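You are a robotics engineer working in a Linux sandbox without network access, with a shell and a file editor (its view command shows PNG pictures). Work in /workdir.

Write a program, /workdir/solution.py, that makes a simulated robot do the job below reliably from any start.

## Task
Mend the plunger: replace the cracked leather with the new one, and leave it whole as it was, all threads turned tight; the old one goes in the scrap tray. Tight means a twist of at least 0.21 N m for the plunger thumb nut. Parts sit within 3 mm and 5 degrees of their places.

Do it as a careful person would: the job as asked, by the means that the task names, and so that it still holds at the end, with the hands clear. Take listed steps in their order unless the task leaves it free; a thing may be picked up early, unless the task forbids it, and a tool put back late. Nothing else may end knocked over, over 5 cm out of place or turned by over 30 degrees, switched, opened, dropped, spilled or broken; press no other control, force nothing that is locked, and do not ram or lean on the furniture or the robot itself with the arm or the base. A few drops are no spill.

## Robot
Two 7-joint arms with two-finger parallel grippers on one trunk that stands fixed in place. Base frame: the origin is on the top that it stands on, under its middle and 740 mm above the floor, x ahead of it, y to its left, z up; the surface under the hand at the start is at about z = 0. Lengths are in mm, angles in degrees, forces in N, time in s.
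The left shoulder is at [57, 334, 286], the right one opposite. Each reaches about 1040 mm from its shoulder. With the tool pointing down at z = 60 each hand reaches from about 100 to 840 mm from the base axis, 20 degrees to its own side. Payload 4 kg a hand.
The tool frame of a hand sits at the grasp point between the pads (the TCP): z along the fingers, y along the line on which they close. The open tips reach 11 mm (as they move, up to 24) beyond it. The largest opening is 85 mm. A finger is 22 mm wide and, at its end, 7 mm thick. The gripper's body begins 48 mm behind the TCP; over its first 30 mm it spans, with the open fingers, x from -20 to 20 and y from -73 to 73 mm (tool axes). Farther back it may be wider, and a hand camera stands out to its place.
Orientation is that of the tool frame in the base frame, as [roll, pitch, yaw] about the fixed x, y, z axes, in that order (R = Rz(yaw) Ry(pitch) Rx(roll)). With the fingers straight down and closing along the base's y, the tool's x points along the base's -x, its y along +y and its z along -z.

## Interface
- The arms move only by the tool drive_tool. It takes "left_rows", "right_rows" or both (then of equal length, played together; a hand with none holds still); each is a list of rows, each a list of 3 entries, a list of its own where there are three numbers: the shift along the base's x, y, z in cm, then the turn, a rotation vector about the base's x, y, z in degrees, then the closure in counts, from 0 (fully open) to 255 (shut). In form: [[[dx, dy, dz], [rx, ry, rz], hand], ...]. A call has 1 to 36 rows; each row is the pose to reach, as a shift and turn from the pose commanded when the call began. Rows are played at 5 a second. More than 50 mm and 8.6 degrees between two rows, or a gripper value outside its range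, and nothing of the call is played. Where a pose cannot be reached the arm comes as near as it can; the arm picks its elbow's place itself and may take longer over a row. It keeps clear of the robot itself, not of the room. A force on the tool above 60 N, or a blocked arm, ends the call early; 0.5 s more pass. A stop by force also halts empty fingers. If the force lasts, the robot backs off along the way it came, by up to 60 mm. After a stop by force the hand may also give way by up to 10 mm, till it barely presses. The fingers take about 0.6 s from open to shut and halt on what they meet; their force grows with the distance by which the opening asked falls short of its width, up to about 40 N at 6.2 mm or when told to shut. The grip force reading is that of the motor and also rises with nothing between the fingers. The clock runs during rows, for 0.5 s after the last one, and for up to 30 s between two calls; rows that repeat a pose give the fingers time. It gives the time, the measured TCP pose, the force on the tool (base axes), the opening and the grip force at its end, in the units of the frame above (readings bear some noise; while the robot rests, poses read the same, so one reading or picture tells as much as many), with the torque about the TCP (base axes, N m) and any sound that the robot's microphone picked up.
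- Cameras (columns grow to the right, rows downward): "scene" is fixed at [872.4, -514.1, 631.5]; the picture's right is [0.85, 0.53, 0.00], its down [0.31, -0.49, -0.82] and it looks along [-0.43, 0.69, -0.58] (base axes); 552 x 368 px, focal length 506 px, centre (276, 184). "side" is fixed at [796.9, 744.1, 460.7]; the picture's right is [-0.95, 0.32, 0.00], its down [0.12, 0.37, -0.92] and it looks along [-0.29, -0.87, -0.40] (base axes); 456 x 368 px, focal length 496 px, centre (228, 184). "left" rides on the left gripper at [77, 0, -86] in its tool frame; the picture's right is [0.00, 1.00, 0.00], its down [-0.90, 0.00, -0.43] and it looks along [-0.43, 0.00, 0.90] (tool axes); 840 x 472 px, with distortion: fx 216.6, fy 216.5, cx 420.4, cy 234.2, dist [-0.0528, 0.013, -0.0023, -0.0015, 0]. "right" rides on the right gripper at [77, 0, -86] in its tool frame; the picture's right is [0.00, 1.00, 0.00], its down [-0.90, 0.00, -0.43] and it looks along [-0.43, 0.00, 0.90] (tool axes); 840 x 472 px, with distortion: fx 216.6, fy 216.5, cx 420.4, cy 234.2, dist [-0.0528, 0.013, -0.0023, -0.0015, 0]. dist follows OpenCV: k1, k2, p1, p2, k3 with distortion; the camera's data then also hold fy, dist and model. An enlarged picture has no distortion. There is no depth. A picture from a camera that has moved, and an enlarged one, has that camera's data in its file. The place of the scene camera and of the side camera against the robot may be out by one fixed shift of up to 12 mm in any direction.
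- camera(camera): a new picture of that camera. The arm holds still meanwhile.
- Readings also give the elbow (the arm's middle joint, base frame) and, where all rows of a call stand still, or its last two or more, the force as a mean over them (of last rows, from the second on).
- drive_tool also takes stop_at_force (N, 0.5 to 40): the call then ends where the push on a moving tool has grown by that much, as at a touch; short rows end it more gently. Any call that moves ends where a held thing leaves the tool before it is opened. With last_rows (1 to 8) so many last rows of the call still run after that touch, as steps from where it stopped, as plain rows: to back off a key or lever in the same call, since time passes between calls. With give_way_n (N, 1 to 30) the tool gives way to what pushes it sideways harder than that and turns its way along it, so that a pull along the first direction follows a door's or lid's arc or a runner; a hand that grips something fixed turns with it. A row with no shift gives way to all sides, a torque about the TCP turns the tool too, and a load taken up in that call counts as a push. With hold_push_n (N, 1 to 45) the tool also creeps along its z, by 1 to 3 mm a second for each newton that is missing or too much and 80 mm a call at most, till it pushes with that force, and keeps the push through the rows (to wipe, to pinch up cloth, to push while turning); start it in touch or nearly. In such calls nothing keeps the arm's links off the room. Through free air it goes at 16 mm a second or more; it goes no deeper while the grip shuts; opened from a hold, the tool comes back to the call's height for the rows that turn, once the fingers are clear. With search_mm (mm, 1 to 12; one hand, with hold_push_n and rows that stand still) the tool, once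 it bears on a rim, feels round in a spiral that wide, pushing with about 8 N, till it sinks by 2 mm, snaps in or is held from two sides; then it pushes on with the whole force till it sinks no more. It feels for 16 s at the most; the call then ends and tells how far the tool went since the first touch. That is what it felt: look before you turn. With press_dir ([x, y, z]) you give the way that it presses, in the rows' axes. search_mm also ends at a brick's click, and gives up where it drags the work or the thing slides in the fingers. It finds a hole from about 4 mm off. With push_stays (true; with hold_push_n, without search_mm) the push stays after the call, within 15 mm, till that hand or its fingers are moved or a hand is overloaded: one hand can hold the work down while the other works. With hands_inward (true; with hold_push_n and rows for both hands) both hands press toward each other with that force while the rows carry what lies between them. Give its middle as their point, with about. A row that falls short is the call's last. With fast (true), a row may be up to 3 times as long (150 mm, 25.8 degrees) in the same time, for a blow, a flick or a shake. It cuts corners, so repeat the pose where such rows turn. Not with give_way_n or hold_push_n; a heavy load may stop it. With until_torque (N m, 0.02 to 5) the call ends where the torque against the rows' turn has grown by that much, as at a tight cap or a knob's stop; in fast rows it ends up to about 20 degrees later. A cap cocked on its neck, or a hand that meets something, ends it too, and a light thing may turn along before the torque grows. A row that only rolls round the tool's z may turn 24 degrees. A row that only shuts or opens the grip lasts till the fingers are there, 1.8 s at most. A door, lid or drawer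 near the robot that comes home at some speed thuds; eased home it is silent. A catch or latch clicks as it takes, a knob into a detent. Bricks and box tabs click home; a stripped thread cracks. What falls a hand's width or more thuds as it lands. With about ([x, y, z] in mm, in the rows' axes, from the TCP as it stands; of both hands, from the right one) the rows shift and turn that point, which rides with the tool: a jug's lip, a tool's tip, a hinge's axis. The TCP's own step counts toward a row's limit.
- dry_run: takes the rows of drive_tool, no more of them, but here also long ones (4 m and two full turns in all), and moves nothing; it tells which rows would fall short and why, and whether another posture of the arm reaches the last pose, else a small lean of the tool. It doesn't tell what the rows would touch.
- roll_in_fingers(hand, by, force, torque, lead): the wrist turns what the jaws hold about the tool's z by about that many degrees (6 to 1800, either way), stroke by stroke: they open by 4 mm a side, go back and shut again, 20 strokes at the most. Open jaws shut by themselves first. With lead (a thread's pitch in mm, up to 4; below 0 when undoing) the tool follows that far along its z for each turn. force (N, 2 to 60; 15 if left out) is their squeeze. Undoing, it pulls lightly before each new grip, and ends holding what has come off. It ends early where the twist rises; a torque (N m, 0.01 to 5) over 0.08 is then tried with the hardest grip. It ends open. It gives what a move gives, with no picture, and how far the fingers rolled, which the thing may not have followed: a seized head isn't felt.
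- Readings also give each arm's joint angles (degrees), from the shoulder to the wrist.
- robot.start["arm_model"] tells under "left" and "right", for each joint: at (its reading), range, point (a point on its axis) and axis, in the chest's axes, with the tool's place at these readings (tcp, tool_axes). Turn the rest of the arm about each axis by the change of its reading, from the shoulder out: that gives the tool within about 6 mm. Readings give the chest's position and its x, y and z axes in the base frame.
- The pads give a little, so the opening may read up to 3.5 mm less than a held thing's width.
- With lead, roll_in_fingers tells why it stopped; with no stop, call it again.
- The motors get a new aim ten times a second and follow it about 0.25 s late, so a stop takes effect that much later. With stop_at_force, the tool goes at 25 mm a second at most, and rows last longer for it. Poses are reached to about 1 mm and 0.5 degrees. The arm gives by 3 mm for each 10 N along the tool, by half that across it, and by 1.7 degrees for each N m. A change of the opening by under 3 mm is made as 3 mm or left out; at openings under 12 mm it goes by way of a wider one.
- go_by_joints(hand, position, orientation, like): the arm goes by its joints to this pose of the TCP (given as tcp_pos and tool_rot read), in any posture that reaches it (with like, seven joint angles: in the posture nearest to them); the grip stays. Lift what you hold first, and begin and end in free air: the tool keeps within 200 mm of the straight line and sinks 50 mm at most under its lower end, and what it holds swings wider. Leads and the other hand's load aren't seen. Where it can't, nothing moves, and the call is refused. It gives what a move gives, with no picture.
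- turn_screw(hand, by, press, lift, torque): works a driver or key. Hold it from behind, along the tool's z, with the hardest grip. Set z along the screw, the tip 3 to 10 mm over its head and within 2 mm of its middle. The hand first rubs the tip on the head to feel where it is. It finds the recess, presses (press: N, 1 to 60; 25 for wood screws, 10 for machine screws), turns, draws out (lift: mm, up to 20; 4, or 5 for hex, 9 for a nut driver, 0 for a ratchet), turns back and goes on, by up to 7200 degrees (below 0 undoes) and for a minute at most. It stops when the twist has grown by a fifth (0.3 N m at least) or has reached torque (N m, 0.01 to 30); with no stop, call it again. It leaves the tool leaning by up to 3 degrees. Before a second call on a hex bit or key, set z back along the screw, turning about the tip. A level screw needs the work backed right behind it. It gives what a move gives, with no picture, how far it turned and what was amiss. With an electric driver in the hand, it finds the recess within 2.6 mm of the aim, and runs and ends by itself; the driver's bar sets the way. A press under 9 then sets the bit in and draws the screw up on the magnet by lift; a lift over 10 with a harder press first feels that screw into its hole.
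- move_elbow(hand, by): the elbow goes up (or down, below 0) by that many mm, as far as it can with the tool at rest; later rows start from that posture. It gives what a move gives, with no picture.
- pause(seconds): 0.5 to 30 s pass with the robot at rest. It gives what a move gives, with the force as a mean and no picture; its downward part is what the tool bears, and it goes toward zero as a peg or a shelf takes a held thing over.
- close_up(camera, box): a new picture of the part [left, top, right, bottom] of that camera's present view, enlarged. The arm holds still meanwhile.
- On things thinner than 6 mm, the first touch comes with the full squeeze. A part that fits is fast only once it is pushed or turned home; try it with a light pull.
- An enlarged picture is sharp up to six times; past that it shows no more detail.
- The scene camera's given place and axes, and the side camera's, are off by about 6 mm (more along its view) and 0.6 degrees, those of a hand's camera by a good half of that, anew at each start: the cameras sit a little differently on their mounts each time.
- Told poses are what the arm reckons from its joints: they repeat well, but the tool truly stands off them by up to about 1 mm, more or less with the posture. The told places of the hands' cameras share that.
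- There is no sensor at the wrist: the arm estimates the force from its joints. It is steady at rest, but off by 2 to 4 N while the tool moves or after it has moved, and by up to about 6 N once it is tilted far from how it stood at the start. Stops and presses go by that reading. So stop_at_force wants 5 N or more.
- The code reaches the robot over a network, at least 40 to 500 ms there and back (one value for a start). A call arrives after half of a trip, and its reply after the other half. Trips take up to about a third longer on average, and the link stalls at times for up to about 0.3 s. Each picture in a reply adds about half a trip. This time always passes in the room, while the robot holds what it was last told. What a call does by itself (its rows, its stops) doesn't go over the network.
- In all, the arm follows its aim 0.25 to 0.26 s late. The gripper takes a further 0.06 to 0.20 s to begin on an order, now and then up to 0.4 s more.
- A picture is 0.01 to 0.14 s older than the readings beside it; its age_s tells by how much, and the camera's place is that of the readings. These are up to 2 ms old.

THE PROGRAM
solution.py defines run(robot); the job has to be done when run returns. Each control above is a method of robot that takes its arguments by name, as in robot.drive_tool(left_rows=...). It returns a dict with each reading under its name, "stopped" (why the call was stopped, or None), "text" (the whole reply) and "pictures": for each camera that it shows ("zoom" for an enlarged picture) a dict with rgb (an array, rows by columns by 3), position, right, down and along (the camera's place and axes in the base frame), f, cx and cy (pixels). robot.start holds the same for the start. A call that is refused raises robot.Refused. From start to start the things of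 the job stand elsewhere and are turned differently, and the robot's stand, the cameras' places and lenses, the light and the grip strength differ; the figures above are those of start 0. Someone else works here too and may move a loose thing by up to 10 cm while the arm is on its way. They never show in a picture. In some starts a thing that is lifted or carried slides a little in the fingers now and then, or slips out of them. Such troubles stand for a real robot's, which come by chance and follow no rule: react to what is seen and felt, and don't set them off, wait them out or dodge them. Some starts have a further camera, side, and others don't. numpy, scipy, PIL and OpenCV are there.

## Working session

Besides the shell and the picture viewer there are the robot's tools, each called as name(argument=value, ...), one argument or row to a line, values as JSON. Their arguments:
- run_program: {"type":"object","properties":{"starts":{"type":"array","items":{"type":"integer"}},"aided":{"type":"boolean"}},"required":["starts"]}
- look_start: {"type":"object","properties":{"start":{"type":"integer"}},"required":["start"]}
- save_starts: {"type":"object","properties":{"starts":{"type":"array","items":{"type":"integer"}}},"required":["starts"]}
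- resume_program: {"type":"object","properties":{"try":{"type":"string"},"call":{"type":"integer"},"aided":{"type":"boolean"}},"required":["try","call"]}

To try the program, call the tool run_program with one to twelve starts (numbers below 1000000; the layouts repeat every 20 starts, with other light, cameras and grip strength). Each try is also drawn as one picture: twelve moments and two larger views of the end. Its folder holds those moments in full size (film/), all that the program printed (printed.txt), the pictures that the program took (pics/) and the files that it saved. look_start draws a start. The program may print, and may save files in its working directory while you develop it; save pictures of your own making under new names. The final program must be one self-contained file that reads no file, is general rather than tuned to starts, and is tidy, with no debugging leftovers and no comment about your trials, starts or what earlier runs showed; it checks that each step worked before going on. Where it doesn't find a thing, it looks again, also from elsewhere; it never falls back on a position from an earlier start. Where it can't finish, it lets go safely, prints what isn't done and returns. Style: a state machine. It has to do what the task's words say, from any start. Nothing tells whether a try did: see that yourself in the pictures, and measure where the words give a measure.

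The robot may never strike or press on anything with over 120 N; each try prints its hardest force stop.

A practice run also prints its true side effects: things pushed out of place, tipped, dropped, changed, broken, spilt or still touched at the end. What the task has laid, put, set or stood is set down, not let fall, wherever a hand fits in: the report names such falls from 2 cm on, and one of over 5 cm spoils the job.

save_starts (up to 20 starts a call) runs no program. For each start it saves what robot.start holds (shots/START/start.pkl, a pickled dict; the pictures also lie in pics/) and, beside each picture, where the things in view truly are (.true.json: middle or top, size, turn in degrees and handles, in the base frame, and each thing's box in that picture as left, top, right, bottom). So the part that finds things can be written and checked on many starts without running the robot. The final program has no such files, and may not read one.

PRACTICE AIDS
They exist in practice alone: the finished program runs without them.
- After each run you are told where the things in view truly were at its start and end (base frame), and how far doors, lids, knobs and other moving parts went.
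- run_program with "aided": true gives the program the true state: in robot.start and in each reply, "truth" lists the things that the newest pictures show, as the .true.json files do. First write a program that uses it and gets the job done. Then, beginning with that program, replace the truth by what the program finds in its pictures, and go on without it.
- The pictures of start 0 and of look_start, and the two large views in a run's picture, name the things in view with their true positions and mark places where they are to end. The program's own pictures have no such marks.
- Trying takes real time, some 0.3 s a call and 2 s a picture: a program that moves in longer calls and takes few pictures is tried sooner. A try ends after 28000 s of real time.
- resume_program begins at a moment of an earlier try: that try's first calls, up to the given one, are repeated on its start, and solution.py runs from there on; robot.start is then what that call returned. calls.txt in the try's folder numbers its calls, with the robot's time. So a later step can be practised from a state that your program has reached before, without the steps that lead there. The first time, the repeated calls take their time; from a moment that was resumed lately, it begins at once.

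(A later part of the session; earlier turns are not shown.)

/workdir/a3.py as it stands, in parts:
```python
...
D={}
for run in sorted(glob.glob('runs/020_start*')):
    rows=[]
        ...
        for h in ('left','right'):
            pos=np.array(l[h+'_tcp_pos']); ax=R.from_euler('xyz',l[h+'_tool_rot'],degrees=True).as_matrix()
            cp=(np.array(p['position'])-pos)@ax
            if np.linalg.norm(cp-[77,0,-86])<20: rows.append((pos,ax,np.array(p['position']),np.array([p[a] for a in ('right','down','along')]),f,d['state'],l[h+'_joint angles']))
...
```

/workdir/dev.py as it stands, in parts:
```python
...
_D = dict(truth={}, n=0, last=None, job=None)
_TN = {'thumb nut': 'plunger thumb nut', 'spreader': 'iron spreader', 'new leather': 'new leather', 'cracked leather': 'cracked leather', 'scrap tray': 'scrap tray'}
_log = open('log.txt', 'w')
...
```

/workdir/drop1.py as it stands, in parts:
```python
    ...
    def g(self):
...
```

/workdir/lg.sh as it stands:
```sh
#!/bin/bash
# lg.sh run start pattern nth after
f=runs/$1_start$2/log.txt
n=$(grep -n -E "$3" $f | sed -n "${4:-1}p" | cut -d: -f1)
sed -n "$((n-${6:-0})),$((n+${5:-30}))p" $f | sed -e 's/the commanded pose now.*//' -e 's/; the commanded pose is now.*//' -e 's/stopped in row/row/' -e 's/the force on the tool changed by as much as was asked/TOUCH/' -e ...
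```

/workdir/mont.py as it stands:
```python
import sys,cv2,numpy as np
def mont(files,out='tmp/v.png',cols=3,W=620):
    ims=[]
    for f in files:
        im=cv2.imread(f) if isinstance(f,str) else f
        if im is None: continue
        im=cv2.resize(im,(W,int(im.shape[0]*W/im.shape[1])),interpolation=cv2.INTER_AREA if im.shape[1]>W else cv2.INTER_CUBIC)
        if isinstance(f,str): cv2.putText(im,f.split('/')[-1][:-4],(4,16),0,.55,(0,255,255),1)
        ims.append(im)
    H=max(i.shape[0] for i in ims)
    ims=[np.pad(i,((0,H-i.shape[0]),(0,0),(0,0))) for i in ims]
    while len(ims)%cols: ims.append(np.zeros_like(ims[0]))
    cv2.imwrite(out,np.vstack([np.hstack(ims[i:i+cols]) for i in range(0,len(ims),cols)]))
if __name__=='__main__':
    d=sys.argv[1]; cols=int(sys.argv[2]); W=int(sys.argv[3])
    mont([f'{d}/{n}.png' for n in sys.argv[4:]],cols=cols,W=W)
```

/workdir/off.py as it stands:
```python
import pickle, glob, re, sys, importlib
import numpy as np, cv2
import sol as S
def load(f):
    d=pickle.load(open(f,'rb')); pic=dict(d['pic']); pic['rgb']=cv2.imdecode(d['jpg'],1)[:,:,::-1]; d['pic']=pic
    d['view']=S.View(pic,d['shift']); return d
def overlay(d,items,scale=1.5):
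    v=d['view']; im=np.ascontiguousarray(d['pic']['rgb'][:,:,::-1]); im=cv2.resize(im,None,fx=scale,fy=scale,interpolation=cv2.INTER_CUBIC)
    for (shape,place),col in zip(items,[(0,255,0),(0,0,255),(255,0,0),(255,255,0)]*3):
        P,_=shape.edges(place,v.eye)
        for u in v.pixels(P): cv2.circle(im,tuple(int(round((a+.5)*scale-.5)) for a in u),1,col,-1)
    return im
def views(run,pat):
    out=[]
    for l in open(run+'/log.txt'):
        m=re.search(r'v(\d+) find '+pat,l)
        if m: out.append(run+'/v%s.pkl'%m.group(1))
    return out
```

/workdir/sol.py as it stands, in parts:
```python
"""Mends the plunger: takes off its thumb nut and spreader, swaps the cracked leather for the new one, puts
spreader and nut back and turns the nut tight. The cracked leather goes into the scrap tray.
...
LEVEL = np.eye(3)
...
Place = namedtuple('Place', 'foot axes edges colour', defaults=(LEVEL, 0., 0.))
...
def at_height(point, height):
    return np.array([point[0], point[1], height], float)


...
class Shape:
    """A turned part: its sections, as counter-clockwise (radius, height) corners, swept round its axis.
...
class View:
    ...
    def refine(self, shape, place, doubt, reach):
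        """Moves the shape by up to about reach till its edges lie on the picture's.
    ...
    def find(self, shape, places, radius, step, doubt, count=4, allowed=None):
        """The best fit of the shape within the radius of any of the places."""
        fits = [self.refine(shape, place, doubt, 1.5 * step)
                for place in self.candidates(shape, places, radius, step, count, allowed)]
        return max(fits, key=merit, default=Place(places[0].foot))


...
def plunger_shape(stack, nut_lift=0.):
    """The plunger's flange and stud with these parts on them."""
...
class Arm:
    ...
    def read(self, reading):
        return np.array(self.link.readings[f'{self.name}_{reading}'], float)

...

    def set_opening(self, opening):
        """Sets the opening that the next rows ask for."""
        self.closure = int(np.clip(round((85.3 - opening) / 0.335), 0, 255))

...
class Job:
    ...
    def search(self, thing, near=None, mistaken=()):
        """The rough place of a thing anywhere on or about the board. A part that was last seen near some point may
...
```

View /workdir/tmp/v.png

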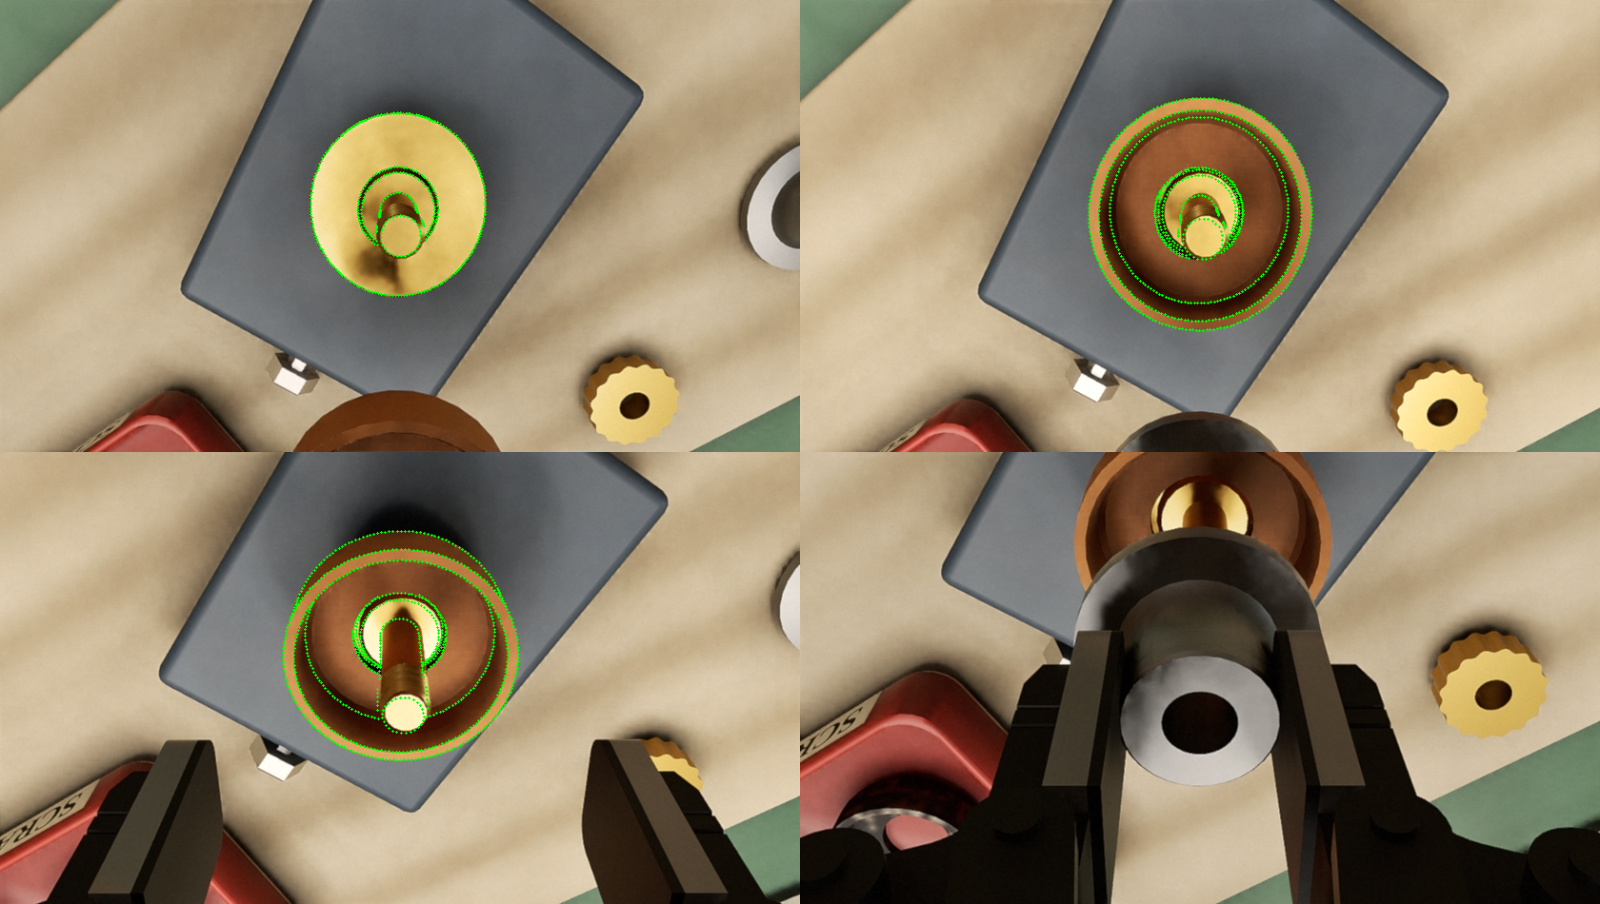

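```bash
cd /workdir; cat > a5.py <<'E'
from off import *
from multiprocessing import Pool
from scipy.spatial.transform import Rotation as R
np.set_printoptions(precision=2, suppress=True, linewidth=200)
TIP=S.Shape([[(-1,26,S.SOFT),(4.6,26,S.SOFT),(4.6,28,S.SOFT),(5,28.5,S.SOFT),(5,39,S.SOFT),(4,40),(-1,40,S.SOFT)]],[(2,40,S.BRASS)])
def pose(d):
    p=d['pic']; l=d['last']
    for h in ('left','right'):
        pos=np.array(l[h+'_tcp_pos']); ax=R.from_euler('xyz',l[h+'_tool_rot'],degrees=True).as_matrix()
        if np.linalg.norm((np.array(p['position'])-pos)@ax-[77,0,-86])<20: return pos,ax,l[h+'_opening']
def one(run):
    out=[run]; log=open(run+'/log.txt').read()
    st=np.array(eval(re.search(r"stack \[.*?\] (\[.*?\])",log).group(1)))
    files=sorted(glob.glob(run+'/v*.pkl')); g=[]
    for f in files[:12]:
        d=load(f)
        if d['state']=='gauge': g.append(d)
    eq,val=[],[]
    c=np.array([77.,0,-86])
    for d in g[-3:]:
        pos,ax,_=pose(d); v=d['view']; v.eye=pos+ax@c
        fit=v.find(S.plunger_shape(S.AS_FOUND),[S.Place(st+r*S.UP) for r in (-7,0,7)],14,1.5,(9,9,6,0,0,0))
        eq.append(np.hstack([ax,-S.LEVEL[:,:2]])); val.append(S.FLANGE*S.UP-fit.foot)
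    eq=np.vstack(eq); val=np.concatenate(val); x=np.linalg.lstsq(eq,val,rcond=None)[0]; c=c+x[:3]; stud=np.r_[x[3:],S.FLANGE]
    tr=g[-1]['truth']['cracked leather']['centre'],g[-1]['truth']['plunger thumb nut']['centre']
    out.append(' gauge %s stud %s res %.2f truth %s'%(x[:3],stud,np.abs(eq@x-val).max(),tr))
    # tips
    n=0
    for m in re.finditer(r'v(\d+) hold (spreader|thumb nut|new leather) lifted.*\n.*  see True',log):
        n+=1
        if n>3: break
        d=load(run+'/v%03d.pkl'%(int(m.group(1))+1)); pos,ax,_=pose(d); v=d['view']; v.eye=pos+ax@c
        fit=v.refine(TIP,S.Place(stud),(2,2,0,0,0,0),2.0)
        out.append('   aside tip with %s: %s (tool) e%.2f'%(m.group(2),(fit.foot-stud)@ax,fit.edges))
    n=0
    for m in re.finditer(r'v(\d+) loose (spreader|thumb nut) (\[.*?\]) tilt 0.*\n(?:.*#.*\n)+.* v(\d+) hold \2 standing',log):
        n+=1
        if n>3: break
        part=S.SPREADER if m.group(2)=='spreader' else S.NUT
        d=load(run+'/v%s.pkl'%m.group(1)); pos,ax,_=pose(d); v=d['view']; v.eye=pos+ax@c
        f1=v.refine(part.shape,S.Place(S.at_height(eval(m.group(3)),9)),(3,3,0.01,0,0,0),2.5)
        f1z=v.refine(part.shape,f1,(3,3,3,0,0,0),1)
        d=load(run+'/v%s.pkl'%m.group(4)); pos,ax,_=pose(d); v=d['view']; v.eye=pos+ax@c
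        f2=v.refine(part.shape,S.Place(f1.foot),(3,3,0.01,0,0,0),2.5)
        f2z=v.refine(part.shape,f2,(3,3,3,0,0,0),1)
        out.append('   %s hover %s held %s  free z: %.2f %.2f e%.2f'%(part.name,(f1.foot-pos)@ax,(f2.foot-pos)@ax,f1z.foot[2]-9,f2z.foot[2]-9,f2.edges))
    return '\n'.join(out)
with Pool(6) as p:
    for o in p.imap(one,sorted(glob.glob('runs/020_start*'))): print(o)
E
nproc; time python3 a5.py
```

```text
2
runs/020_start81
 gauge [-2.38 -1.34  5.49] stud [553.22  37.25  58.  ] res 0.08 truth ([553.0, 38.0, 66.0], [553.0, 38.0, 94.0])
   aside tip with new leather: [-0.01 -0.21 -0.01] (tool) e0.95
   aside tip with spreader: [-0.57 -0.34 -0.01] (tool) e0.93
   aside tip with thumb nut: [-0.05 -0.06 -0.  ] (tool) e0.90
   spreader hover [ 1.03 -0.01 38.59] held [ 1.22 -0.2  38.59]  free z: -0.45 -0.46 e0.74
   thumb nut hover [ 0.9   0.42 26.9 ] held [ 1.11 -0.08 26.9 ]  free z: -1.00 -0.93 e0.51
runs/020_start82
 gauge [ 0.34 -0.26  1.85] stud [447.4  -23.56  58.  ] res 0.11 truth ([447.0, -23.0, 66.0], [447.0, -23.0, 94.0])
   aside tip with new leather: [ 0.61  0.03 -0.  ] (tool) e0.69
   aside tip with new leather: [ 0.82 -0.63  0.  ] (tool) e0.75
   aside tip with new leather: [ 1.17 -0.59 -0.  ] (tool) e0.79
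   spreader hover [-1.46  0.45 38.1 ] held [-2.09 -0.04 38.1 ]  free z: -0.65 -0.17 e0.69
runs/020_start83
 gauge [-1.44  2.22  4.43] stud [562.83 -42.05  58.  ] res 0.16 truth ([563.0, -42.0, 66.0], [563.0, -42.0, 94.0])
   aside tip with new leather: [-0.31 -0.29  0.  ] (tool) e0.88
   aside tip with spreader: [-0.31 -0.26 -0.  ] (tool) e0.88
   aside tip with thumb nut: [-0.02 -0.07  0.  ] (tool) e0.90
   spreader hover [-1.06  0.12 63.9 ] held [-0.78 -0.44 63.9 ]  free z: -1.57 -0.57 e0.15
   spreader hover [ 1.73  1.28 64.1 ] held [ 2.44  0.01 64.1 ]  free z: 0.66 2.96 e0.14
   spreader hover [ 1.26  0.67 37.9 ] held [ 1.17  0.   37.9 ]  free z: -0.49 -0.30 e0.74
runs/020_start85
 gauge [-0.36 -1.65  0.23] stud [512.61 -19.49  58.  ] res 0.17 truth ([511.0, -19.0, 66.0], [511.0, -19.0, 94.0])
   aside tip with new leather: [ 0.71 -0.4  -0.  ] (tool) e0.76
   aside tip with new leather: [0.76 0.03 0.  ] (tool) e0.90
   aside tip with new leather: [ 0.69 -0.05 -0.  ] (tool) e0.83
   spreader hover [-0.52  0.2  37.8 ] held [-0.63  0.06 37.8 ]  free z: -0.45 -0.13 e0.74
   spreader hover [-0.76  1.34 38.5 ] held [-0.94 -0.11 38.5 ]  free z: -0.24 -0.57 e0.71
   spreader hover [-1.05  0.16 38.1 ] held [-0.69  0.02 38.1 ]  free z: -0.55 -0.42 e0.66
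runs/020_start87
 gauge [3.36 4.04 1.13] stud [507.54  39.34  58.  ] res 0.13 truth ([508.0, 39.0, 66.0], [508.0, 39.0, 94.0])
   aside tip with new leather: [ 0.54 -0.02 -0.  ] (tool) e0.86
   aside tip with spreader: [ 0.29 -0.68  0.  ] (tool) e0.81
   aside tip with thumb nut: [ 0.85 -0.27  0.01] (tool) e0.89
   spreader hover [-1.04  0.23 38.6 ] held [-0.32  0.16 38.6 ]  free z: -0.06 -0.12 e0.71
   thumb nut hover [-1.26  0.28 27.1 ] held [-0.67  0.22 27.1 ]  free z: 0.10 -1.13 e0.55
   thumb nut hover [-1.26 -0.3  27.2 ] held [-0.75  0.19 27.2 ]  free z: 0.15 -0.93 e0.54
runs/020_start88
 gauge [-3.1   4.89  3.  ] stud [468.99 -43.79  58.  ] res 0.17 truth ([469.0, -44.0, 66.0], [469.0, -44.0, 94.0])
   aside tip with new leather: [ 0.97  0.93 -0.01] (tool) e0.68
   aside tip with spreader: [ 0.37  0.77 -0.  ] (tool) e0.90
   aside tip with thumb nut: [0.66 1.07 0.  ] (tool) e0.84
   spreader hover [ 7.26 -0.6  30.56] held [ 8.42  0.14 30.25]  free z: 1.19 -1.47 e0.33
   spreader hover [-0.45 -0.25 38.  ] held [ 0.07 -0.1  38.  ]  free z: -0.99 -0.51 e0.70
   thumb nut hover [-0.69 -1.08 26.81] held [-0.3  -0.11 26.8 ]  free z: -0.24 -0.57 e0.56
runs/020_start91
 gauge [-2.5  -2.39  0.74] stud [556.75  67.29  58.  ] res 0.04 truth ([557.0, 67.0, 66.0], [557.0, 67.0, 94.0])
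   aside tip with new leather: [-0.49 -0.83  0.  ] (tool) e0.96
   aside tip with spreader: [-0.63 -0.9  -0.  ] (tool) e0.97
   aside tip with spreader: [-0.67 -0.84  0.01] (tool) e0.97
   spreader hover [ 0.98  0.19 37.6 ] held [ 1.16 -0.16 37.61]  free z: -0.71 -0.55 e0.67
   spreader hover [ 0.84 -0.46 38.1 ] held [ 1.03 -0.27 38.1 ]  free z: -0.54 -0.50 e0.68
   spreader hover [ 1.32  0.17 38.  ] held [ 1.59 -0.3  38.  ]  free z: -0.71 -0.69 e0.67
runs/020_start92
 gauge [ 0.77 -0.82  4.09] stud [ 558.85 -104.83   58.  ] res 0.14 truth ([559.0, -105.0, 66.0], [559.0, -105.0, 94.0])
   aside tip with new leather: [1.13 0.17 0.01] (tool) e0.90
   aside tip with spreader: [0.27 0.3  0.  ] (tool) e0.88
   aside tip with spreader: [0.53 0.35 0.  ] (tool) e0.79
   spreader hover [-0.57 -0.7  38.2 ] held [-0.74 -0.5  38.2 ]  free z: -0.76 -0.30 e0.75
   spreader hover [-1.31  0.19 37.8 ] held [-0.87 -0.26 37.8 ]  free z: -0.80 -0.60 e0.65
   spreader hover [-0.54  0.25 38.4 ] held [-0.41 -0.25 38.4 ]  free z: -0.79 -0.32 e0.68
runs/020_start93
 gauge [-5.95  5.61  3.97] stud [584.75  93.17  58.  ] res 0.21 truth ([585.0, 93.0, 66.0], [585.0, 93.0, 94.0])
   aside tip with new leather: [-0.18  0.05 -0.  ] (tool) e0.88
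   aside tip with new leather: [-0.21 -0.13  0.  ] (tool) e0.95
   aside tip with new leather: [0.2 0.5 0. ] (tool) e0.87
runs/020_start94
 gauge [-0.52 -0.17  1.46] stud [ 616.81 -170.03   58.  ] res 0.17 truth ([616.0, -169.0, 66.0], [616.0, -169.0, 94.0])
   aside tip with new leather: [-0.84 -1.29  0.01] (tool) e0.20
   aside tip with new leather: [-1.12 -1.62  0.02] (tool) e0.20
   aside tip with new leather: [-1.42 -1.52  0.01] (tool) e0.22
   spreader hover [-0.68  0.12 63.7 ] held [-1.61  0.85 63.7 ]  free z: 0.84 -0.57 e0.10
runs/020_start96
 gauge [ 1.89 -2.37 -2.36] stud [ 688.09 -158.94   58.  ] res 0.14 truth ([688.0, -159.0, 66.0], [688.0, -159.0, 94.0])
   aside tip with new leather: [ 0.4  -0.53  0.  ] (tool) e0.92
   aside tip with new leather: [ 0.06 -0.08  0.  ] (tool) e0.88
   aside tip with new leather: [ 0.18 -0.3  -0.  ] (tool) e0.89
   spreader hover [ 1.92  0.62 29.6 ] held [ 2.25  0.12 29.6 ]  free z: -9.34 -0.95 e0.33
   spreader hover [ 0.54  0.69 38.6 ] held [ 0.52 -0.01 38.6 ]  free z: -0.17 -0.33 e0.71
   spreader hover [ 0.27  0.77 37.9 ] held [ 0.37 -0.03 37.9 ]  free z: -0.21 -0.41 e0.72
runs/020_start98
 gauge [ 2.35 -3.23  2.31] stud [604.22 109.53  58.  ] res 0.17 truth ([604.0, 109.0, 66.0], [604.0, 109.0, 94.0])
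   aside tip with new leather: [-0.26 -0.1  -0.07] (tool) e0.95
   aside tip with new leather: [-0.29  0.41 -0.08] (tool) e0.93
   aside tip with new leather: [-0.12  0.71 -0.02] (tool) e0.97
   spreader hover [-0.36 -1.25 64.5 ] held [-2.25 -1.29 64.49]  free z: 0.54 -1.40 e0.22
   spreader hover [-0.35  0.33 63.9 ] held [-1.37  0.16 63.9 ]  free z: 0.69 0.39 e0.18
   spreader hover [ 0.96 -0.09 38.1 ] held [ 0.78 -0.13 38.1 ]  free z: -0.80 -0.25 e0.67
real	0m9.624s
user	0m18.505s
sys	0m0.511s
```

```bash
cd /workdir; W=250 ./lg.sh 020 81 "STATE fit call.*thumb nut$" 1 26 3; echo; W=250 ./lg.sh 020 88 "STATE fit call.*thumb nut$" 1 34 3
```

```text
 467.9   v180 hold thumb nut standing [1.7,0.1,27.7] lean -0.0 moved [1.7,0.1,0.9] e0.55 err [1.8,0.6,0.8] 0
 469.3     #181 driv l [441.8,46.3,50.8] [-180,-0,-30] F [-1.7,1.3,-1.2] Tz -0.04 o 30.4 g 41.2 j [33,41,-4,99,5,39,-11]  
 469.3   v182 hold thumb nut lifted [1.4,0.1,28.1] lean 0.0 moved [-0.3,0,0.4] e0.57 err [1.6,0.7,1.3] 0
 469.3 STATE fit call 182 ['new leather','spreader'] thumb nut
 471.3     #183 driv l [441.7,46.1,139.2] [-180,-0,-30] F [0.3,1.2,-1.6] Tz -0.05 o 30.4 g 41.6 j [33,32,-5,94,4,52,-10]  
 472.6     #184 driv l [508.3,64.5,138.8] [178,-0,-30] F [0.5,0.7,-0.4] Tz -0.04 o 30.4 g 41.0 j [25,37,-6,85,2,57,-2]  
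 472.6   v185 hold thumb nut lifted [1.3,0.1,28.1] lean 0.0 moved [-0.3,0,0.4] e0.58 err [1.4,0.1,1.3] 2
 472.6   see True [551.7,38.4,58] ['2:0.74/1.00']
 474.7     #187 driv l [550.7,39.9,131.1] [178,0,-30] F [-0.8,1.5,-1.3] Tz -0.01 o 30.4 g 42.0 j [26,44,-5,73,2,62,-2]  
 474.7   v188 hold thumb nut lifted [1.3,0.1,28.1] lean -0.0 moved [-0.3,0,0.4] e0.55 err [1.1,0.9,1] 2
 477.1     #189 driv l [551,39.7,124.9] [179,-0,-30] F [-0.4,1.1,2.1] Tz 0.04 o 30.4 g 41.5 j [26,44,-5,74,3,61,-2] row 8 (left hand): TOUCH; 
 477.1 STATE screw_down call 189 ['new leather','spreader','thumb nut'] None
 499.1     #190 roll l [551,40.7,122] [179,-0,-40] F [-0.2,1.7,1] Tz 0.03 o 0.0 g 33.9 j [25,45,-7,74,5,60,6] the grip shut on nothing ['fingers rolled: 190.0','strokes: 2']
 499.1   v191 find thumb nut [551.7,38.4,91.3] axis [0,0,1] e0.00 c0.00 err [46.7,-85.6,82.3] 180
 499.1   SETBACK screw_down the nut is not between the fingers {'new leather': ([552,38,67],0),'iron spreader': ([552,38,75],0),'plunger thumb nut': ([505,124,16],180),'cracked leather': ([497,235,22],0),'scrap tray': ([498,233,23],0)} []
 499.1 STATE recover call 191 ['new leather','spreader','thumb nut'] None
 500.8     #192 driv l [551,40.7,121.9] [179,-0,-40] F [-0.2,1.8,0.5] Tz -0.04 o 40.0 g 0.1 j [25,45,-7,74,5,60,6]  
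 501.8     #193 driv l [551.4,39.9,134.7] [179,-0,-40] F [-1.6,0.6,-0.4] Tz -0.08 o 40.0 g 0.1 j [25,44,-7,73,5,62,6]  
 502.9     #194 driv l [551.9,38.5,139] [180,-0,-31] F [-0.6,2,0.2] Tz -0.06 o 40.0 g 0.0 j [28,43,-4,72,3,63,-2]  
 502.9   stack ['new leather','spreader'] [552,38.2,58] ['2:0.79/0.97','3:0.61/0.88','3:0.61/0.87','3:0.61/0.87','3:0.62/0.83','3:0.60/0.89'] shift [-2.2,-1.4,5.4]
 502.9 STATE fetch call 195 ['new leather','spreader'] None
 506.0     #196 driv l [484.4,80.2,240.3] [180,-0,-31] F [-0.4,0.1,1] Tz -0.06 o 40.0 g 0.1 j [26,28,-6,82,3,69,-2]  
 506.0   v197 find thumb nut [503.8,124.4,19.3] axis [0.03,-0.05,-1] e0.80 c1.00 err [-1,0.1,-3.7] 180
 506.0   v197 find thumb nut [545.3,17.2,49.1] axis [-0.35,-0.93,0.1] e0.60 c1.00 err [37.8,-113.3,33.8] 180
 514.3     #198 driv l [503.7,124.2,134.4] [-180,0,-20] F [0,1.2,0.6] Tz 0.05 o 54.9 g 0.0 j [23,34,-2,92,2,53,-6]  
 515.5     #199 driv l [504.2,124.8,86.1] [-180,0,-20] F [-0.5,0.7,0.8] Tz -0.11 o 54.9 g 0.1 j [23,38,-2,95,2,46,-6]  
 515.5   v200 find thumb nut [505.1,124.1,23.3] axis [-0,-0.01,-1] e0.59 c1.00 err [0.1,0.1,0.3] 180
 515.5   v200 loose thumb nut [505,124.1,23.1] tilt 180 e0.59 c1.00 err [0,0.1,0.1] 180
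 517.6     #201 driv l [504.5,124.2,135.6] [-180,0,-20] F [-0.1,1.9,0] Tz -0.09 o 54.9 g 0.2 j [23,34,-2,92,2,53,-6]  
 518.8     #202 driv l [518.4,119.5,136.5] [180,15,-20] F [-1.4,-0.2,0.3] Tz 0.01 o 54.9 g 0.1 j [22,46,-2,70,0,78,-4]  

 588.7   v230 hold thumb nut standing [-0.8,0,27] lean 0.0 moved [-0.8,0,0.3] e0.58 err [0.6,-0.1,0.2] 0
 590.6     #231 driv r [578.8,-43.4,51.1] [-180,0,30] F [0.3,1.7,-1.7] Tz 0.03 o 31.2 g 36.4 j [32,52,7,72,-7,55,6]  
 590.6   v232 hold thumb nut lifted [-1.1,0,27.4] lean 0.0 moved [-0.3,-0,0.4] e0.55 err [-0.1,-0.2,0.3] 0
 590.6 STATE fit call 232 ['new leather','spreader'] thumb nut
 593.3     #233 driv r [578.7,-43.3,138.7] [-180,0,30] F [0.2,0.1,-3.5] Tz 0.12 o 31.2 g 36.6 j [33,46,9,67,-7,66,6]  
 595.7     #234 driv r [428.7,-69,138.5] [180,0,30] F [1.2,0.6,-2] Tz 0.06 o 31.2 g 36.9 j [41,30,9,100,-5,50,0]  
 595.7   v235 hold thumb nut lifted [-1.2,0,27.4] lean 0.0 moved [-0.3,-0,0.4] e0.60 err [-0.6,0.4,0.9] 1
 595.7   see True [471.3,-44.5,58] ['2:0.74/1.00']
 598.7     #237 driv r [472.6,-43.5,130.2] [180,0,30] F [-0.8,0.7,-0.6] Tz 0.13 o 31.2 g 36.4 j [40,36,8,90,-6,54,0]  
 598.7   v238 hold thumb nut lifted [-0.9,0,27.1] lean 0.0 moved [-0.1,-0,0.1] e0.58 err [-0.1,-0,0.9] 1
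 601.8     #239 driv r [471.5,-43.5,124] [-180,0,30] F [-0.1,0.2,0.5] Tz 0.02 o 30.4 g 34.6 j [40,36,8,90,-6,53,0] row 8 (right hand): TOUCH; 
 601.8 STATE screw_down call 239 ['new leather','spreader','thumb nut'] None
 666.0     #240 roll r [470.3,-44,121.7] [-179,0,-170] F [0.1,1.3,-0.6] Tz 0.02 o 45.6 g 0.1 j [64,44,49,92,-36,61,-174]  ['fingers rolled: 920.0','strokes: 6']
 666.0   v241 find thumb nut [470.4,-44.3,93] axis [-0,0,1] e0.64 c1.00 err [0.4,-0.3,0] 0
 667.9     #242 driv r [470.9,-44,119.7] [180,-0,-170] F [-0.2,0.4,-0.9] Tz 0.07 o 45.6 g 0.1 j [64,44,50,92,-38,61,-173]  
 669.1     #243 driv r [471,-43.9,119.8] [180,0,-170] F [-0.3,0.3,-0.7] Tz -0.02 o 45.6 g 0.0 j [64,45,52,92,-39,62,-172]  
 670.3     #244 driv r [471.1,-44.2,120.1] [180,0,-170] F [0.1,0,-1.6] Tz 0.07 o 45.6 g 0.1 j [65,45,53,92,-40,63,-171]  
 730.3     #245 roll r [469.9,-44.5,118.2] [180,-0,-171] F [-0.3,0.8,-0.9] Tz 0.0 o 45.6 g 0.1 j [62,43,47,92,-36,60,-174]  ['fingers rolled: 720.0','strokes: 5']
 730.3   v246 find thumb nut [470.4,-44.5,89.8] axis [-0,-0,1] e0.60 c1.00 err [0.4,-0.5,-0.2] 0
 732.1     #247 driv r [471.4,-44.9,116.9] [-180,0,-171] F [0.7,0.3,-0.8] Tz 0.14 o 45.6 g 0.0 j [63,44,49,92,-37,60,-174]  
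 792.0     #248 roll r [470.3,-44.7,114.3] [180,0,-171] F [0.3,0.9,-0.3] Tz 0.03 o 45.6 g 0.2 j [62,43,46,93,-35,58,-175]  ['fingers rolled: 720.0','strokes: 5']
 792.0   v249 find thumb nut [470.5,-44.8,86.8] axis [-0,-0,1] e0.58 c1.00 err [0.5,-0.8,-0.2] 0
 793.8     #250 driv r [470.1,-44.7,113.4] [180,-0,-171] F [1.1,1.8,-0.3] Tz 0.11 o 45.6 g 0.0 j [62,43,46,92,-35,59,-175]  
 795.0     #251 driv r [470.8,-44,113] [-180,-0,-171] F [0.9,0.6,-1.4] Tz 0.01 o 45.6 g 0.1 j [63,44,48,92,-37,60,-174]  
 796.1     #252 driv r [471.6,-44.8,113.2] [-180,0,-171] F [0.4,1.8,-1.6] Tz -0.09 o 45.6 g 0.1 j [64,45,50,92,-38,60,-173]  
 821.0     #253 roll r [471.2,-43.9,113.1] [180,0,30] F [0.2,1.1,-1.1] Tz 0.14 o 45.6 g 0.1 j [32,37,-3,91,2,51,-7] the twist at the wrist rose to the torque asked for ['fingers rolled: 27.0','strokes: 2']
 821.0   v254 find thumb nut [471.1,-44.7,86.8] axis [0,0,1] e0.56 c1.00 err [1.1,-0.7,-0.2] 0
 822.7     #255 driv r [471.2,-43.9,113.1] [180,0,30] F [0.2,1.1,-1.3] Tz 0.13 o 45.6 g 0.1 j [32,37,-3,91,2,51,-7]  
 823.9     #256 driv r [471.7,-44.7,114.1] [180,0,30] F [0,0.9,-2.4] Tz 0.05 o 45.6 g 0.0 j [32,37,-3,91,2,51,-6]  
 825.9     #257 driv r [471.9,-44.5,113.7] [-180,-0,65] F [0.6,0.4,-1.1] Tz 0.0 o 45.6 g 0.1 j [26,38,-13,90,10,52,22]  
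 825.9   v258 find thumb nut [471.2,-44.3,86.8] axis [-0,0,1] e0.59 c1.00 err [1.2,-0.3,-0.2] 0
 827.6     #259 driv r [470.9,-44.9,113.8] [-180,-0,65] F [1.3,0.8,-0.9] Tz 0.2 o 45.6 g 0.1 j [26,38,-13,91,10,51,22]  
 828.8     #260 driv r [470.9,-44.8,113.8] [-180,-0,65] F [1.3,0.8,-1] Tz 0.2 o 45.6 g 0.1 j [26,38,-13,91,10,51,22]  
 830.0     #261 driv r [470.9,-44.9,113.8] [-180,-0,65] F [1.4,0.7,-1] Tz 0.2 o 45.6 g 0.0 j [26,38,-13,91,10,51,22]  
 831.8     #262 driv r [470.5,-43.6,114] [-180,-0,65] F [-0.5,3.3,2] Tz 0.05 o 30.8 g 36.9 j [26,38,-13,90,10,51,22]  
 833.0     #263 driv r [470.4,-44,113.9] [180,0,58] F [-1.1,-0.3,3] Tz 0.31 o 30.4 g 36.5 j [27,38,-11,91,8,51,15]  
 835.3     #264 driv r [470.4,-44,113.8] [180,0,58] F [0.9,-0.1,-0.2] Tz 0.09 o 39.6 g 0.1 j [27,38,-11,91,8,51,15]  
 837.1     #265 driv r [470.4,-44,113.9] [180,0,58] F [0.8,0.1,0] Tz 0.1 o 30.4 g 36.9 j [27,38,-11,91,8,51,15]  
```

```bash
cd /workdir; for s in 82 85 87 93 94 96 98; do echo "== $s"; grep -n -E "fell short|blocked" runs/020_start$s/log.txt | grep SETBACK | wc -l;  W=235 ./lg.sh 020 $s "SETBACK.*(fell short|blocked)" 1 0 4 | cut -c1-200; done
```

```text
== 82
14
 534.4     #224 driv r [430.4,126.9,82.2] [-179,28,81] F [-0.1,2.9,0.4] Tz -0.03 o 64.8 g 0.1 j [54,76,-10,19,20,110,23]  
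 534.4   v225 find spreader [423.3,92.9,31.4] axis [0,-0,-1] e0.68 c1.00 err [-0.7,-5.1,-3.6] 180
 534.4   v225 loose spreader [424.3,98.3,34.6] tilt 180 e0.49 c1.00 err [0.3,0.3,-0.4] 180
 536.3     #226 driv r [430.1,126.9,129.5] [-179,28,81] F [-1.7,2,-0.6] Tz 0.12 o 64.8 g 0.0 j [55,74,-10,14,21,116,25]  ['right hand out of reach,approached as far as the arm can: row 3 (row 3: the a
 536.3   SETBACK fetch the right hand fell short of its aim {'new leather': ([448,-23,67],0),'iron spreader': ([424,98,22],180),'plunger thumb nut': ([561,-25,16],0),'cracked leather': ([440,178,22],0
== 85
9
 550.0     #177 driv r [514.2,-16,128.3] [180,0,30] F [-2.2,0.9,0.5] Tz -0.09 o 47.5 g 16.8 j [13,49,-41,77,33,65,-28]  
 550.0   v178 hold new leather lifted [-1.9,1.1,25.3] lean -0.0 moved [-0,-0,0] e0.86 err [0.5,1.4,-0.4] 0
 554.5     #179 driv r [514.6,-15.8,86] [180,0,30] F [-0.9,1.7,1] Tz 0.07 o 47.5 g 16.2 j [14,52,-39,79,35,60,-30] row 18 (right hand): TOUCH; 
 555.8     #180 driv r [515.1,-15.3,85.4] [179,-0,30] F [-1.8,0.1,11.3] Tz 0.01 o 47.5 g 16.6 j [14,52,-38,79,35,60,-30]  
 555.8   SETBACK fit the right hand fell short of its aim {'new leather': ([513,-17,69],2),'iron spreader': ([582,88,22],0),'plunger thumb nut': ([460,-133,16],0),'cracked leather': ([488,162,22],0),'
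== 87
16
 854.8   v328 find thumb nut [273,-93.9,8] axis [-0.98,-0.12,0.14] e0.68 c0.73 err [-322.8,-14.8,-16] 90
 854.8   v328 loose thumb nut [272.3,-92.2,3.7] tilt 82 e0.73 c0.62 err [-323.6,-13,-20.3] 90
 857.9     #329 driv l [262.5,-83.3,134.5] [-180,-0,-60] F [0.6,-0.2,-0.5] Tz -0.06 o 54.8 g 0.0 j [32,42,-52,97,38,59,-37]  
 862.2     #330 driv l [209.6,-98.8,148.4] [179,-45,6] F [10.1,10.2,29.5] Tz -1.1 o 54.8 g 0.0 j [86,39,-18,104,59,70,-145]  
 862.2   SETBACK fetch the left hand fell short of its aim {'new leather': ([509,39,67],0),'iron spreader': ([509,39,75],0),'plunger thumb nut': ([589,-80,25],90),'cracked leather': ([483,221,22],0),'
== 93
13
 965.8   v269 loose spreader [517.2,76.9,30.2] tilt 116 e0.59 c0.50 err [-24.2,-167.9,0.5] 111
 968.4     #270 driv l [532.4,63.8,134.8] [180,0,0] F [0.2,1.8,-1.4] Tz 0.12 o 48.0 g 0.1 j [6,47,-42,79,33,65,-53]  
 972.6     #271 driv l [553.6,60.6,136.7] [-180,30,-24] F [-0.8,-0.2,0.5] Tz 0.2 o 64.8 g 0.0 j [26,72,-5,19,3,117,-5]  
 974.0     #272 driv l [553.1,58.8,92.9] [-179,30,-23] F [-11.9,3.1,15.7] Tz 0.82 o 65.2 g 0.7 j [27,74,-5,22,3,113,-6]  
 974.0   SETBACK fetch the left hand fell short of its aim {'new leather': ([472,-135,18],0),'iron spreader': ([552,240,24],111),'plunger thumb nut': ([524,225,16],0),'cracked leather': ([586,93,67],0
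== 94
6
 479.6     #151 driv l [570.7,29.4,268.6] [159,35,73] F [-2,4.9,13.1] Tz -0.13 o 74.4 g 0.1 j [-6,30,-30,92,-27,39,-79] row 17 (left hand): the force on the tool passed its limit at 89 N (the readings
 479.6   SETBACK pull_spreader row 17 (left hand): the force on the tool passed its limit at 89 N (the readings are from after the stop)
 479.6 STATE recover call 151 ['cracked leather','spreader'] None
 483.4     #152 driv l [399.3,380,370.9] [-179,1,8] F [1.6,1.4,-0.6] Tz -0.06 o 74.4 g 0.1 j [-33,5,-28,89,3,86,-3]  
 483.4   SETBACK recover the left hand fell short of its aim {'new leather': ([458,-95,18],0),'iron spreader': ([617,-176,74],0),'plunger thumb nut': ([686,-262,16],0),'cracked leather': ([617,-176,66
== 96
6
 517.5     #173 driv r [686.4,-157.4,129.3] [-180,-0,20] F [0.1,-1.5,0.7] Tz 0.03 o 47.6 g 13.3 j [13,55,-5,50,4,74,2]  
 517.5   v174 hold new leather lifted [0.7,0.5,26] lean 0.0 moved [-0.1,0,0.1] e0.88 err [1,1,0.3] 0
 522.7     #175 driv r [687.1,-157.4,86.4] [-180,-0,20] F [-1,-0.6,1.1] Tz 0.11 o 47.6 g 13.2 j [13,58,-5,53,4,68,2] row 18 (right hand): TOUCH; 
 524.3     #176 driv r [687.9,-157.1,86.2] [180,-1,20] F [-2.8,-1.5,8.9] Tz 0.1 o 47.6 g 13.8 j [13,57,-5,53,5,68,2]  
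 524.3   SETBACK fit the right hand fell short of its aim {'new leather': ([688,-157,70],1),'iron spreader': ([752,-68,24],111),'plunger thumb nut': ([594,-253,16],0),'cracked leather': ([837,-112,22]
== 98
6
 521.1     #177 driv l [601.2,110.1,128.9] [180,-15,-30] F [1.4,1.5,1] Tz -0.02 o 46.2 g 14.8 j [16,37,-7,90,3,37,6]  
 521.1   v178 hold new leather lifted [-4.8,-0.6,25.3] lean -15.0 moved [-0.6,-0.1,-0.7] e0.52 err [3.1,0.1,-1.8] 3
 525.8     #179 driv l [601.2,108.7,89.5] [180,-15,-30] F [-0.4,0.1,2.7] Tz 0.34 o 46.2 g 14.9 j [16,41,-6,91,3,32,6] row 17 (left hand): TOUCH; 
 527.6     #180 driv l [601.6,108.1,88.2] [-180,-15,-30] F [-3.4,-0.7,13.6] Tz 0.28 o 46.6 g 16.3 j [17,41,-6,92,3,31,5]  
 527.6   SETBACK fit the left hand fell short of its aim {'new leather': ([602,109,69],2),'iron spreader': ([541,254,22],0),'plunger thumb nut': ([499,178,16],0),'cracked leather': ([483,67,22],0),'sc
```

```bash
cd /workdir; python3 - <<'E'
import json,glob,pickle,numpy as np
from mont import mont
fs=[]
for s in range(20):
    t=json.load(open(glob.glob(f'shots/{s}/pics/*scene.true.json')[0])); t=t if isinstance(t,list) else t.get('things',t)
    d={x['name']:x for x in t}
    c=json.load(open(glob.glob(f'shots/{s}/pics/*scene.json')[0]))
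    if s==0: print(list(d), [x for n,x in d.items() if 'leaf' in n or 'manual' in n or 'card' in n])
    lf=[x for n,x in d.items() if 'leaf' in n or 'manual' in n]; b=[x for n,x in d.items() if 'board' in n]
    print(s,[ (x['centre'],x.get('yaw')) for x in lf],[(x['centre'],x.get('yaw')) for x in b],np.round(c['position']), len(glob.glob(f'shots/{s}/pics/*side.png')))
    fs.append(glob.glob(f'shots/{s}/pics/*scene.png')[0])
mont([fs[i] for i in (0,1,3,7,12,13,14,16,18)],'tmp/v.png',3,552)
E
```

```text
['plunger body', 'new leather', 'iron spreader', 'plunger thumb nut', 'cracked leather', 'scrap', 'plunger leaflet', 'scrap tray', 'plunger work board'] [{'name': 'plunger leaflet', 'centre': [234.0, -28.0, 133.0], 'size': [420.0, 193.0, 265.0], 'yaw': 93.0, 'tilt': 0, 'foot_top_z': [0.0, 265.0], 'box': [0, 62, 224, 331]}]
0 [([234.0, -28.0, 133.0], 93.0)] [([522.0, 61.0, 5.0], 92.0)] [ 872. -514.  632.] 1
1 [([208.0, 58.0, 133.0], 94.0)] [([526.0, 68.0, 5.0], 89.0)] [825. 582. 672.] 1
2 [([205.0, 34.0, 133.0], 93.0)] [([474.0, 12.0, 5.0], 92.0)] [ 960. -514.  601.] 1
3 [([265.0, 1.0, 133.0], 91.0)] [([517.0, 1.0, 5.0], 88.0)] [ 867.  640. 1047.] 1
4 [([186.0, -6.0, 133.0], 92.0)] [([437.0, 27.0, 5.0], 93.0)] [1012. -689.  853.] 1
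5 [([236.0, 10.0, 133.0], 103.0)] [([518.0, -4.0, 5.0], 90.0)] [674. 523. 736.] 1
6 [([203.0, 23.0, 133.0], 94.0)] [([501.0, 20.0, 5.0], 91.0)] [740. 559. 664.] 1
7 [([211.0, 29.0, 133.0], 104.0)] [([514.0, 57.0, 5.0], 91.0)] [ 926. -230.  760.] 1
8 [([190.0, 18.0, 133.0], 81.0)] [([516.0, -12.0, 5.0], 88.0)] [822. 419. 708.] 1
9 [([212.0, 13.0, 133.0], 96.0)] [([529.0, 69.0, 5.0], 100.0)] [ 994. -765.  794.] 1
10 [([224.0, 172.0, 133.0], 40.0)] [([459.0, 5.0, 5.0], 53.0)] [1039.  -30.  771.] 1
11 [([270.0, -42.0, 133.0], 93.0)] [([528.0, 54.0, 5.0], 94.0)] [ 894. -273.  836.] 1
12 [([196.0, 22.0, 133.0], 88.0)] [([522.0, 5.0, 5.0], 81.0)] [ 922. -619.  604.] 1
13 [([241.0, 19.0, 133.0], 93.0)] [([528.0, 75.0, 5.0], 88.0)] [1003.  620. 1033.] 1
14 [([693.0, 149.0, 133.0], 15.0)] [([640.0, -166.0, 5.0], -1.0)] [1223. -327.  719.] 1
15 [([196.0, -18.0, 133.0], 91.0)] [([481.0, 42.0, 5.0], 98.0)] [946. 458. 646.] 1
16 [([721.0, 151.0, 133.0], 0.0)] [([670.0, -161.0, 5.0], 5.0)] [1156. -330.  809.] 1
17 [([217.0, 7.0, 133.0], 108.0)] [([517.0, 27.0, 5.0], 91.0)] [692. 481. 806.] 1
18 [([246.0, -30.0, 133.0], 93.0)] [([548.0, 88.0, 5.0], 83.0)] [ 860. -421.  780.] 1
19 [([161.0, -54.0, 133.0], 89.0)] [([465.0, -66.0, 5.0], 92.0)] [ 689. -665.  612.] 1
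```

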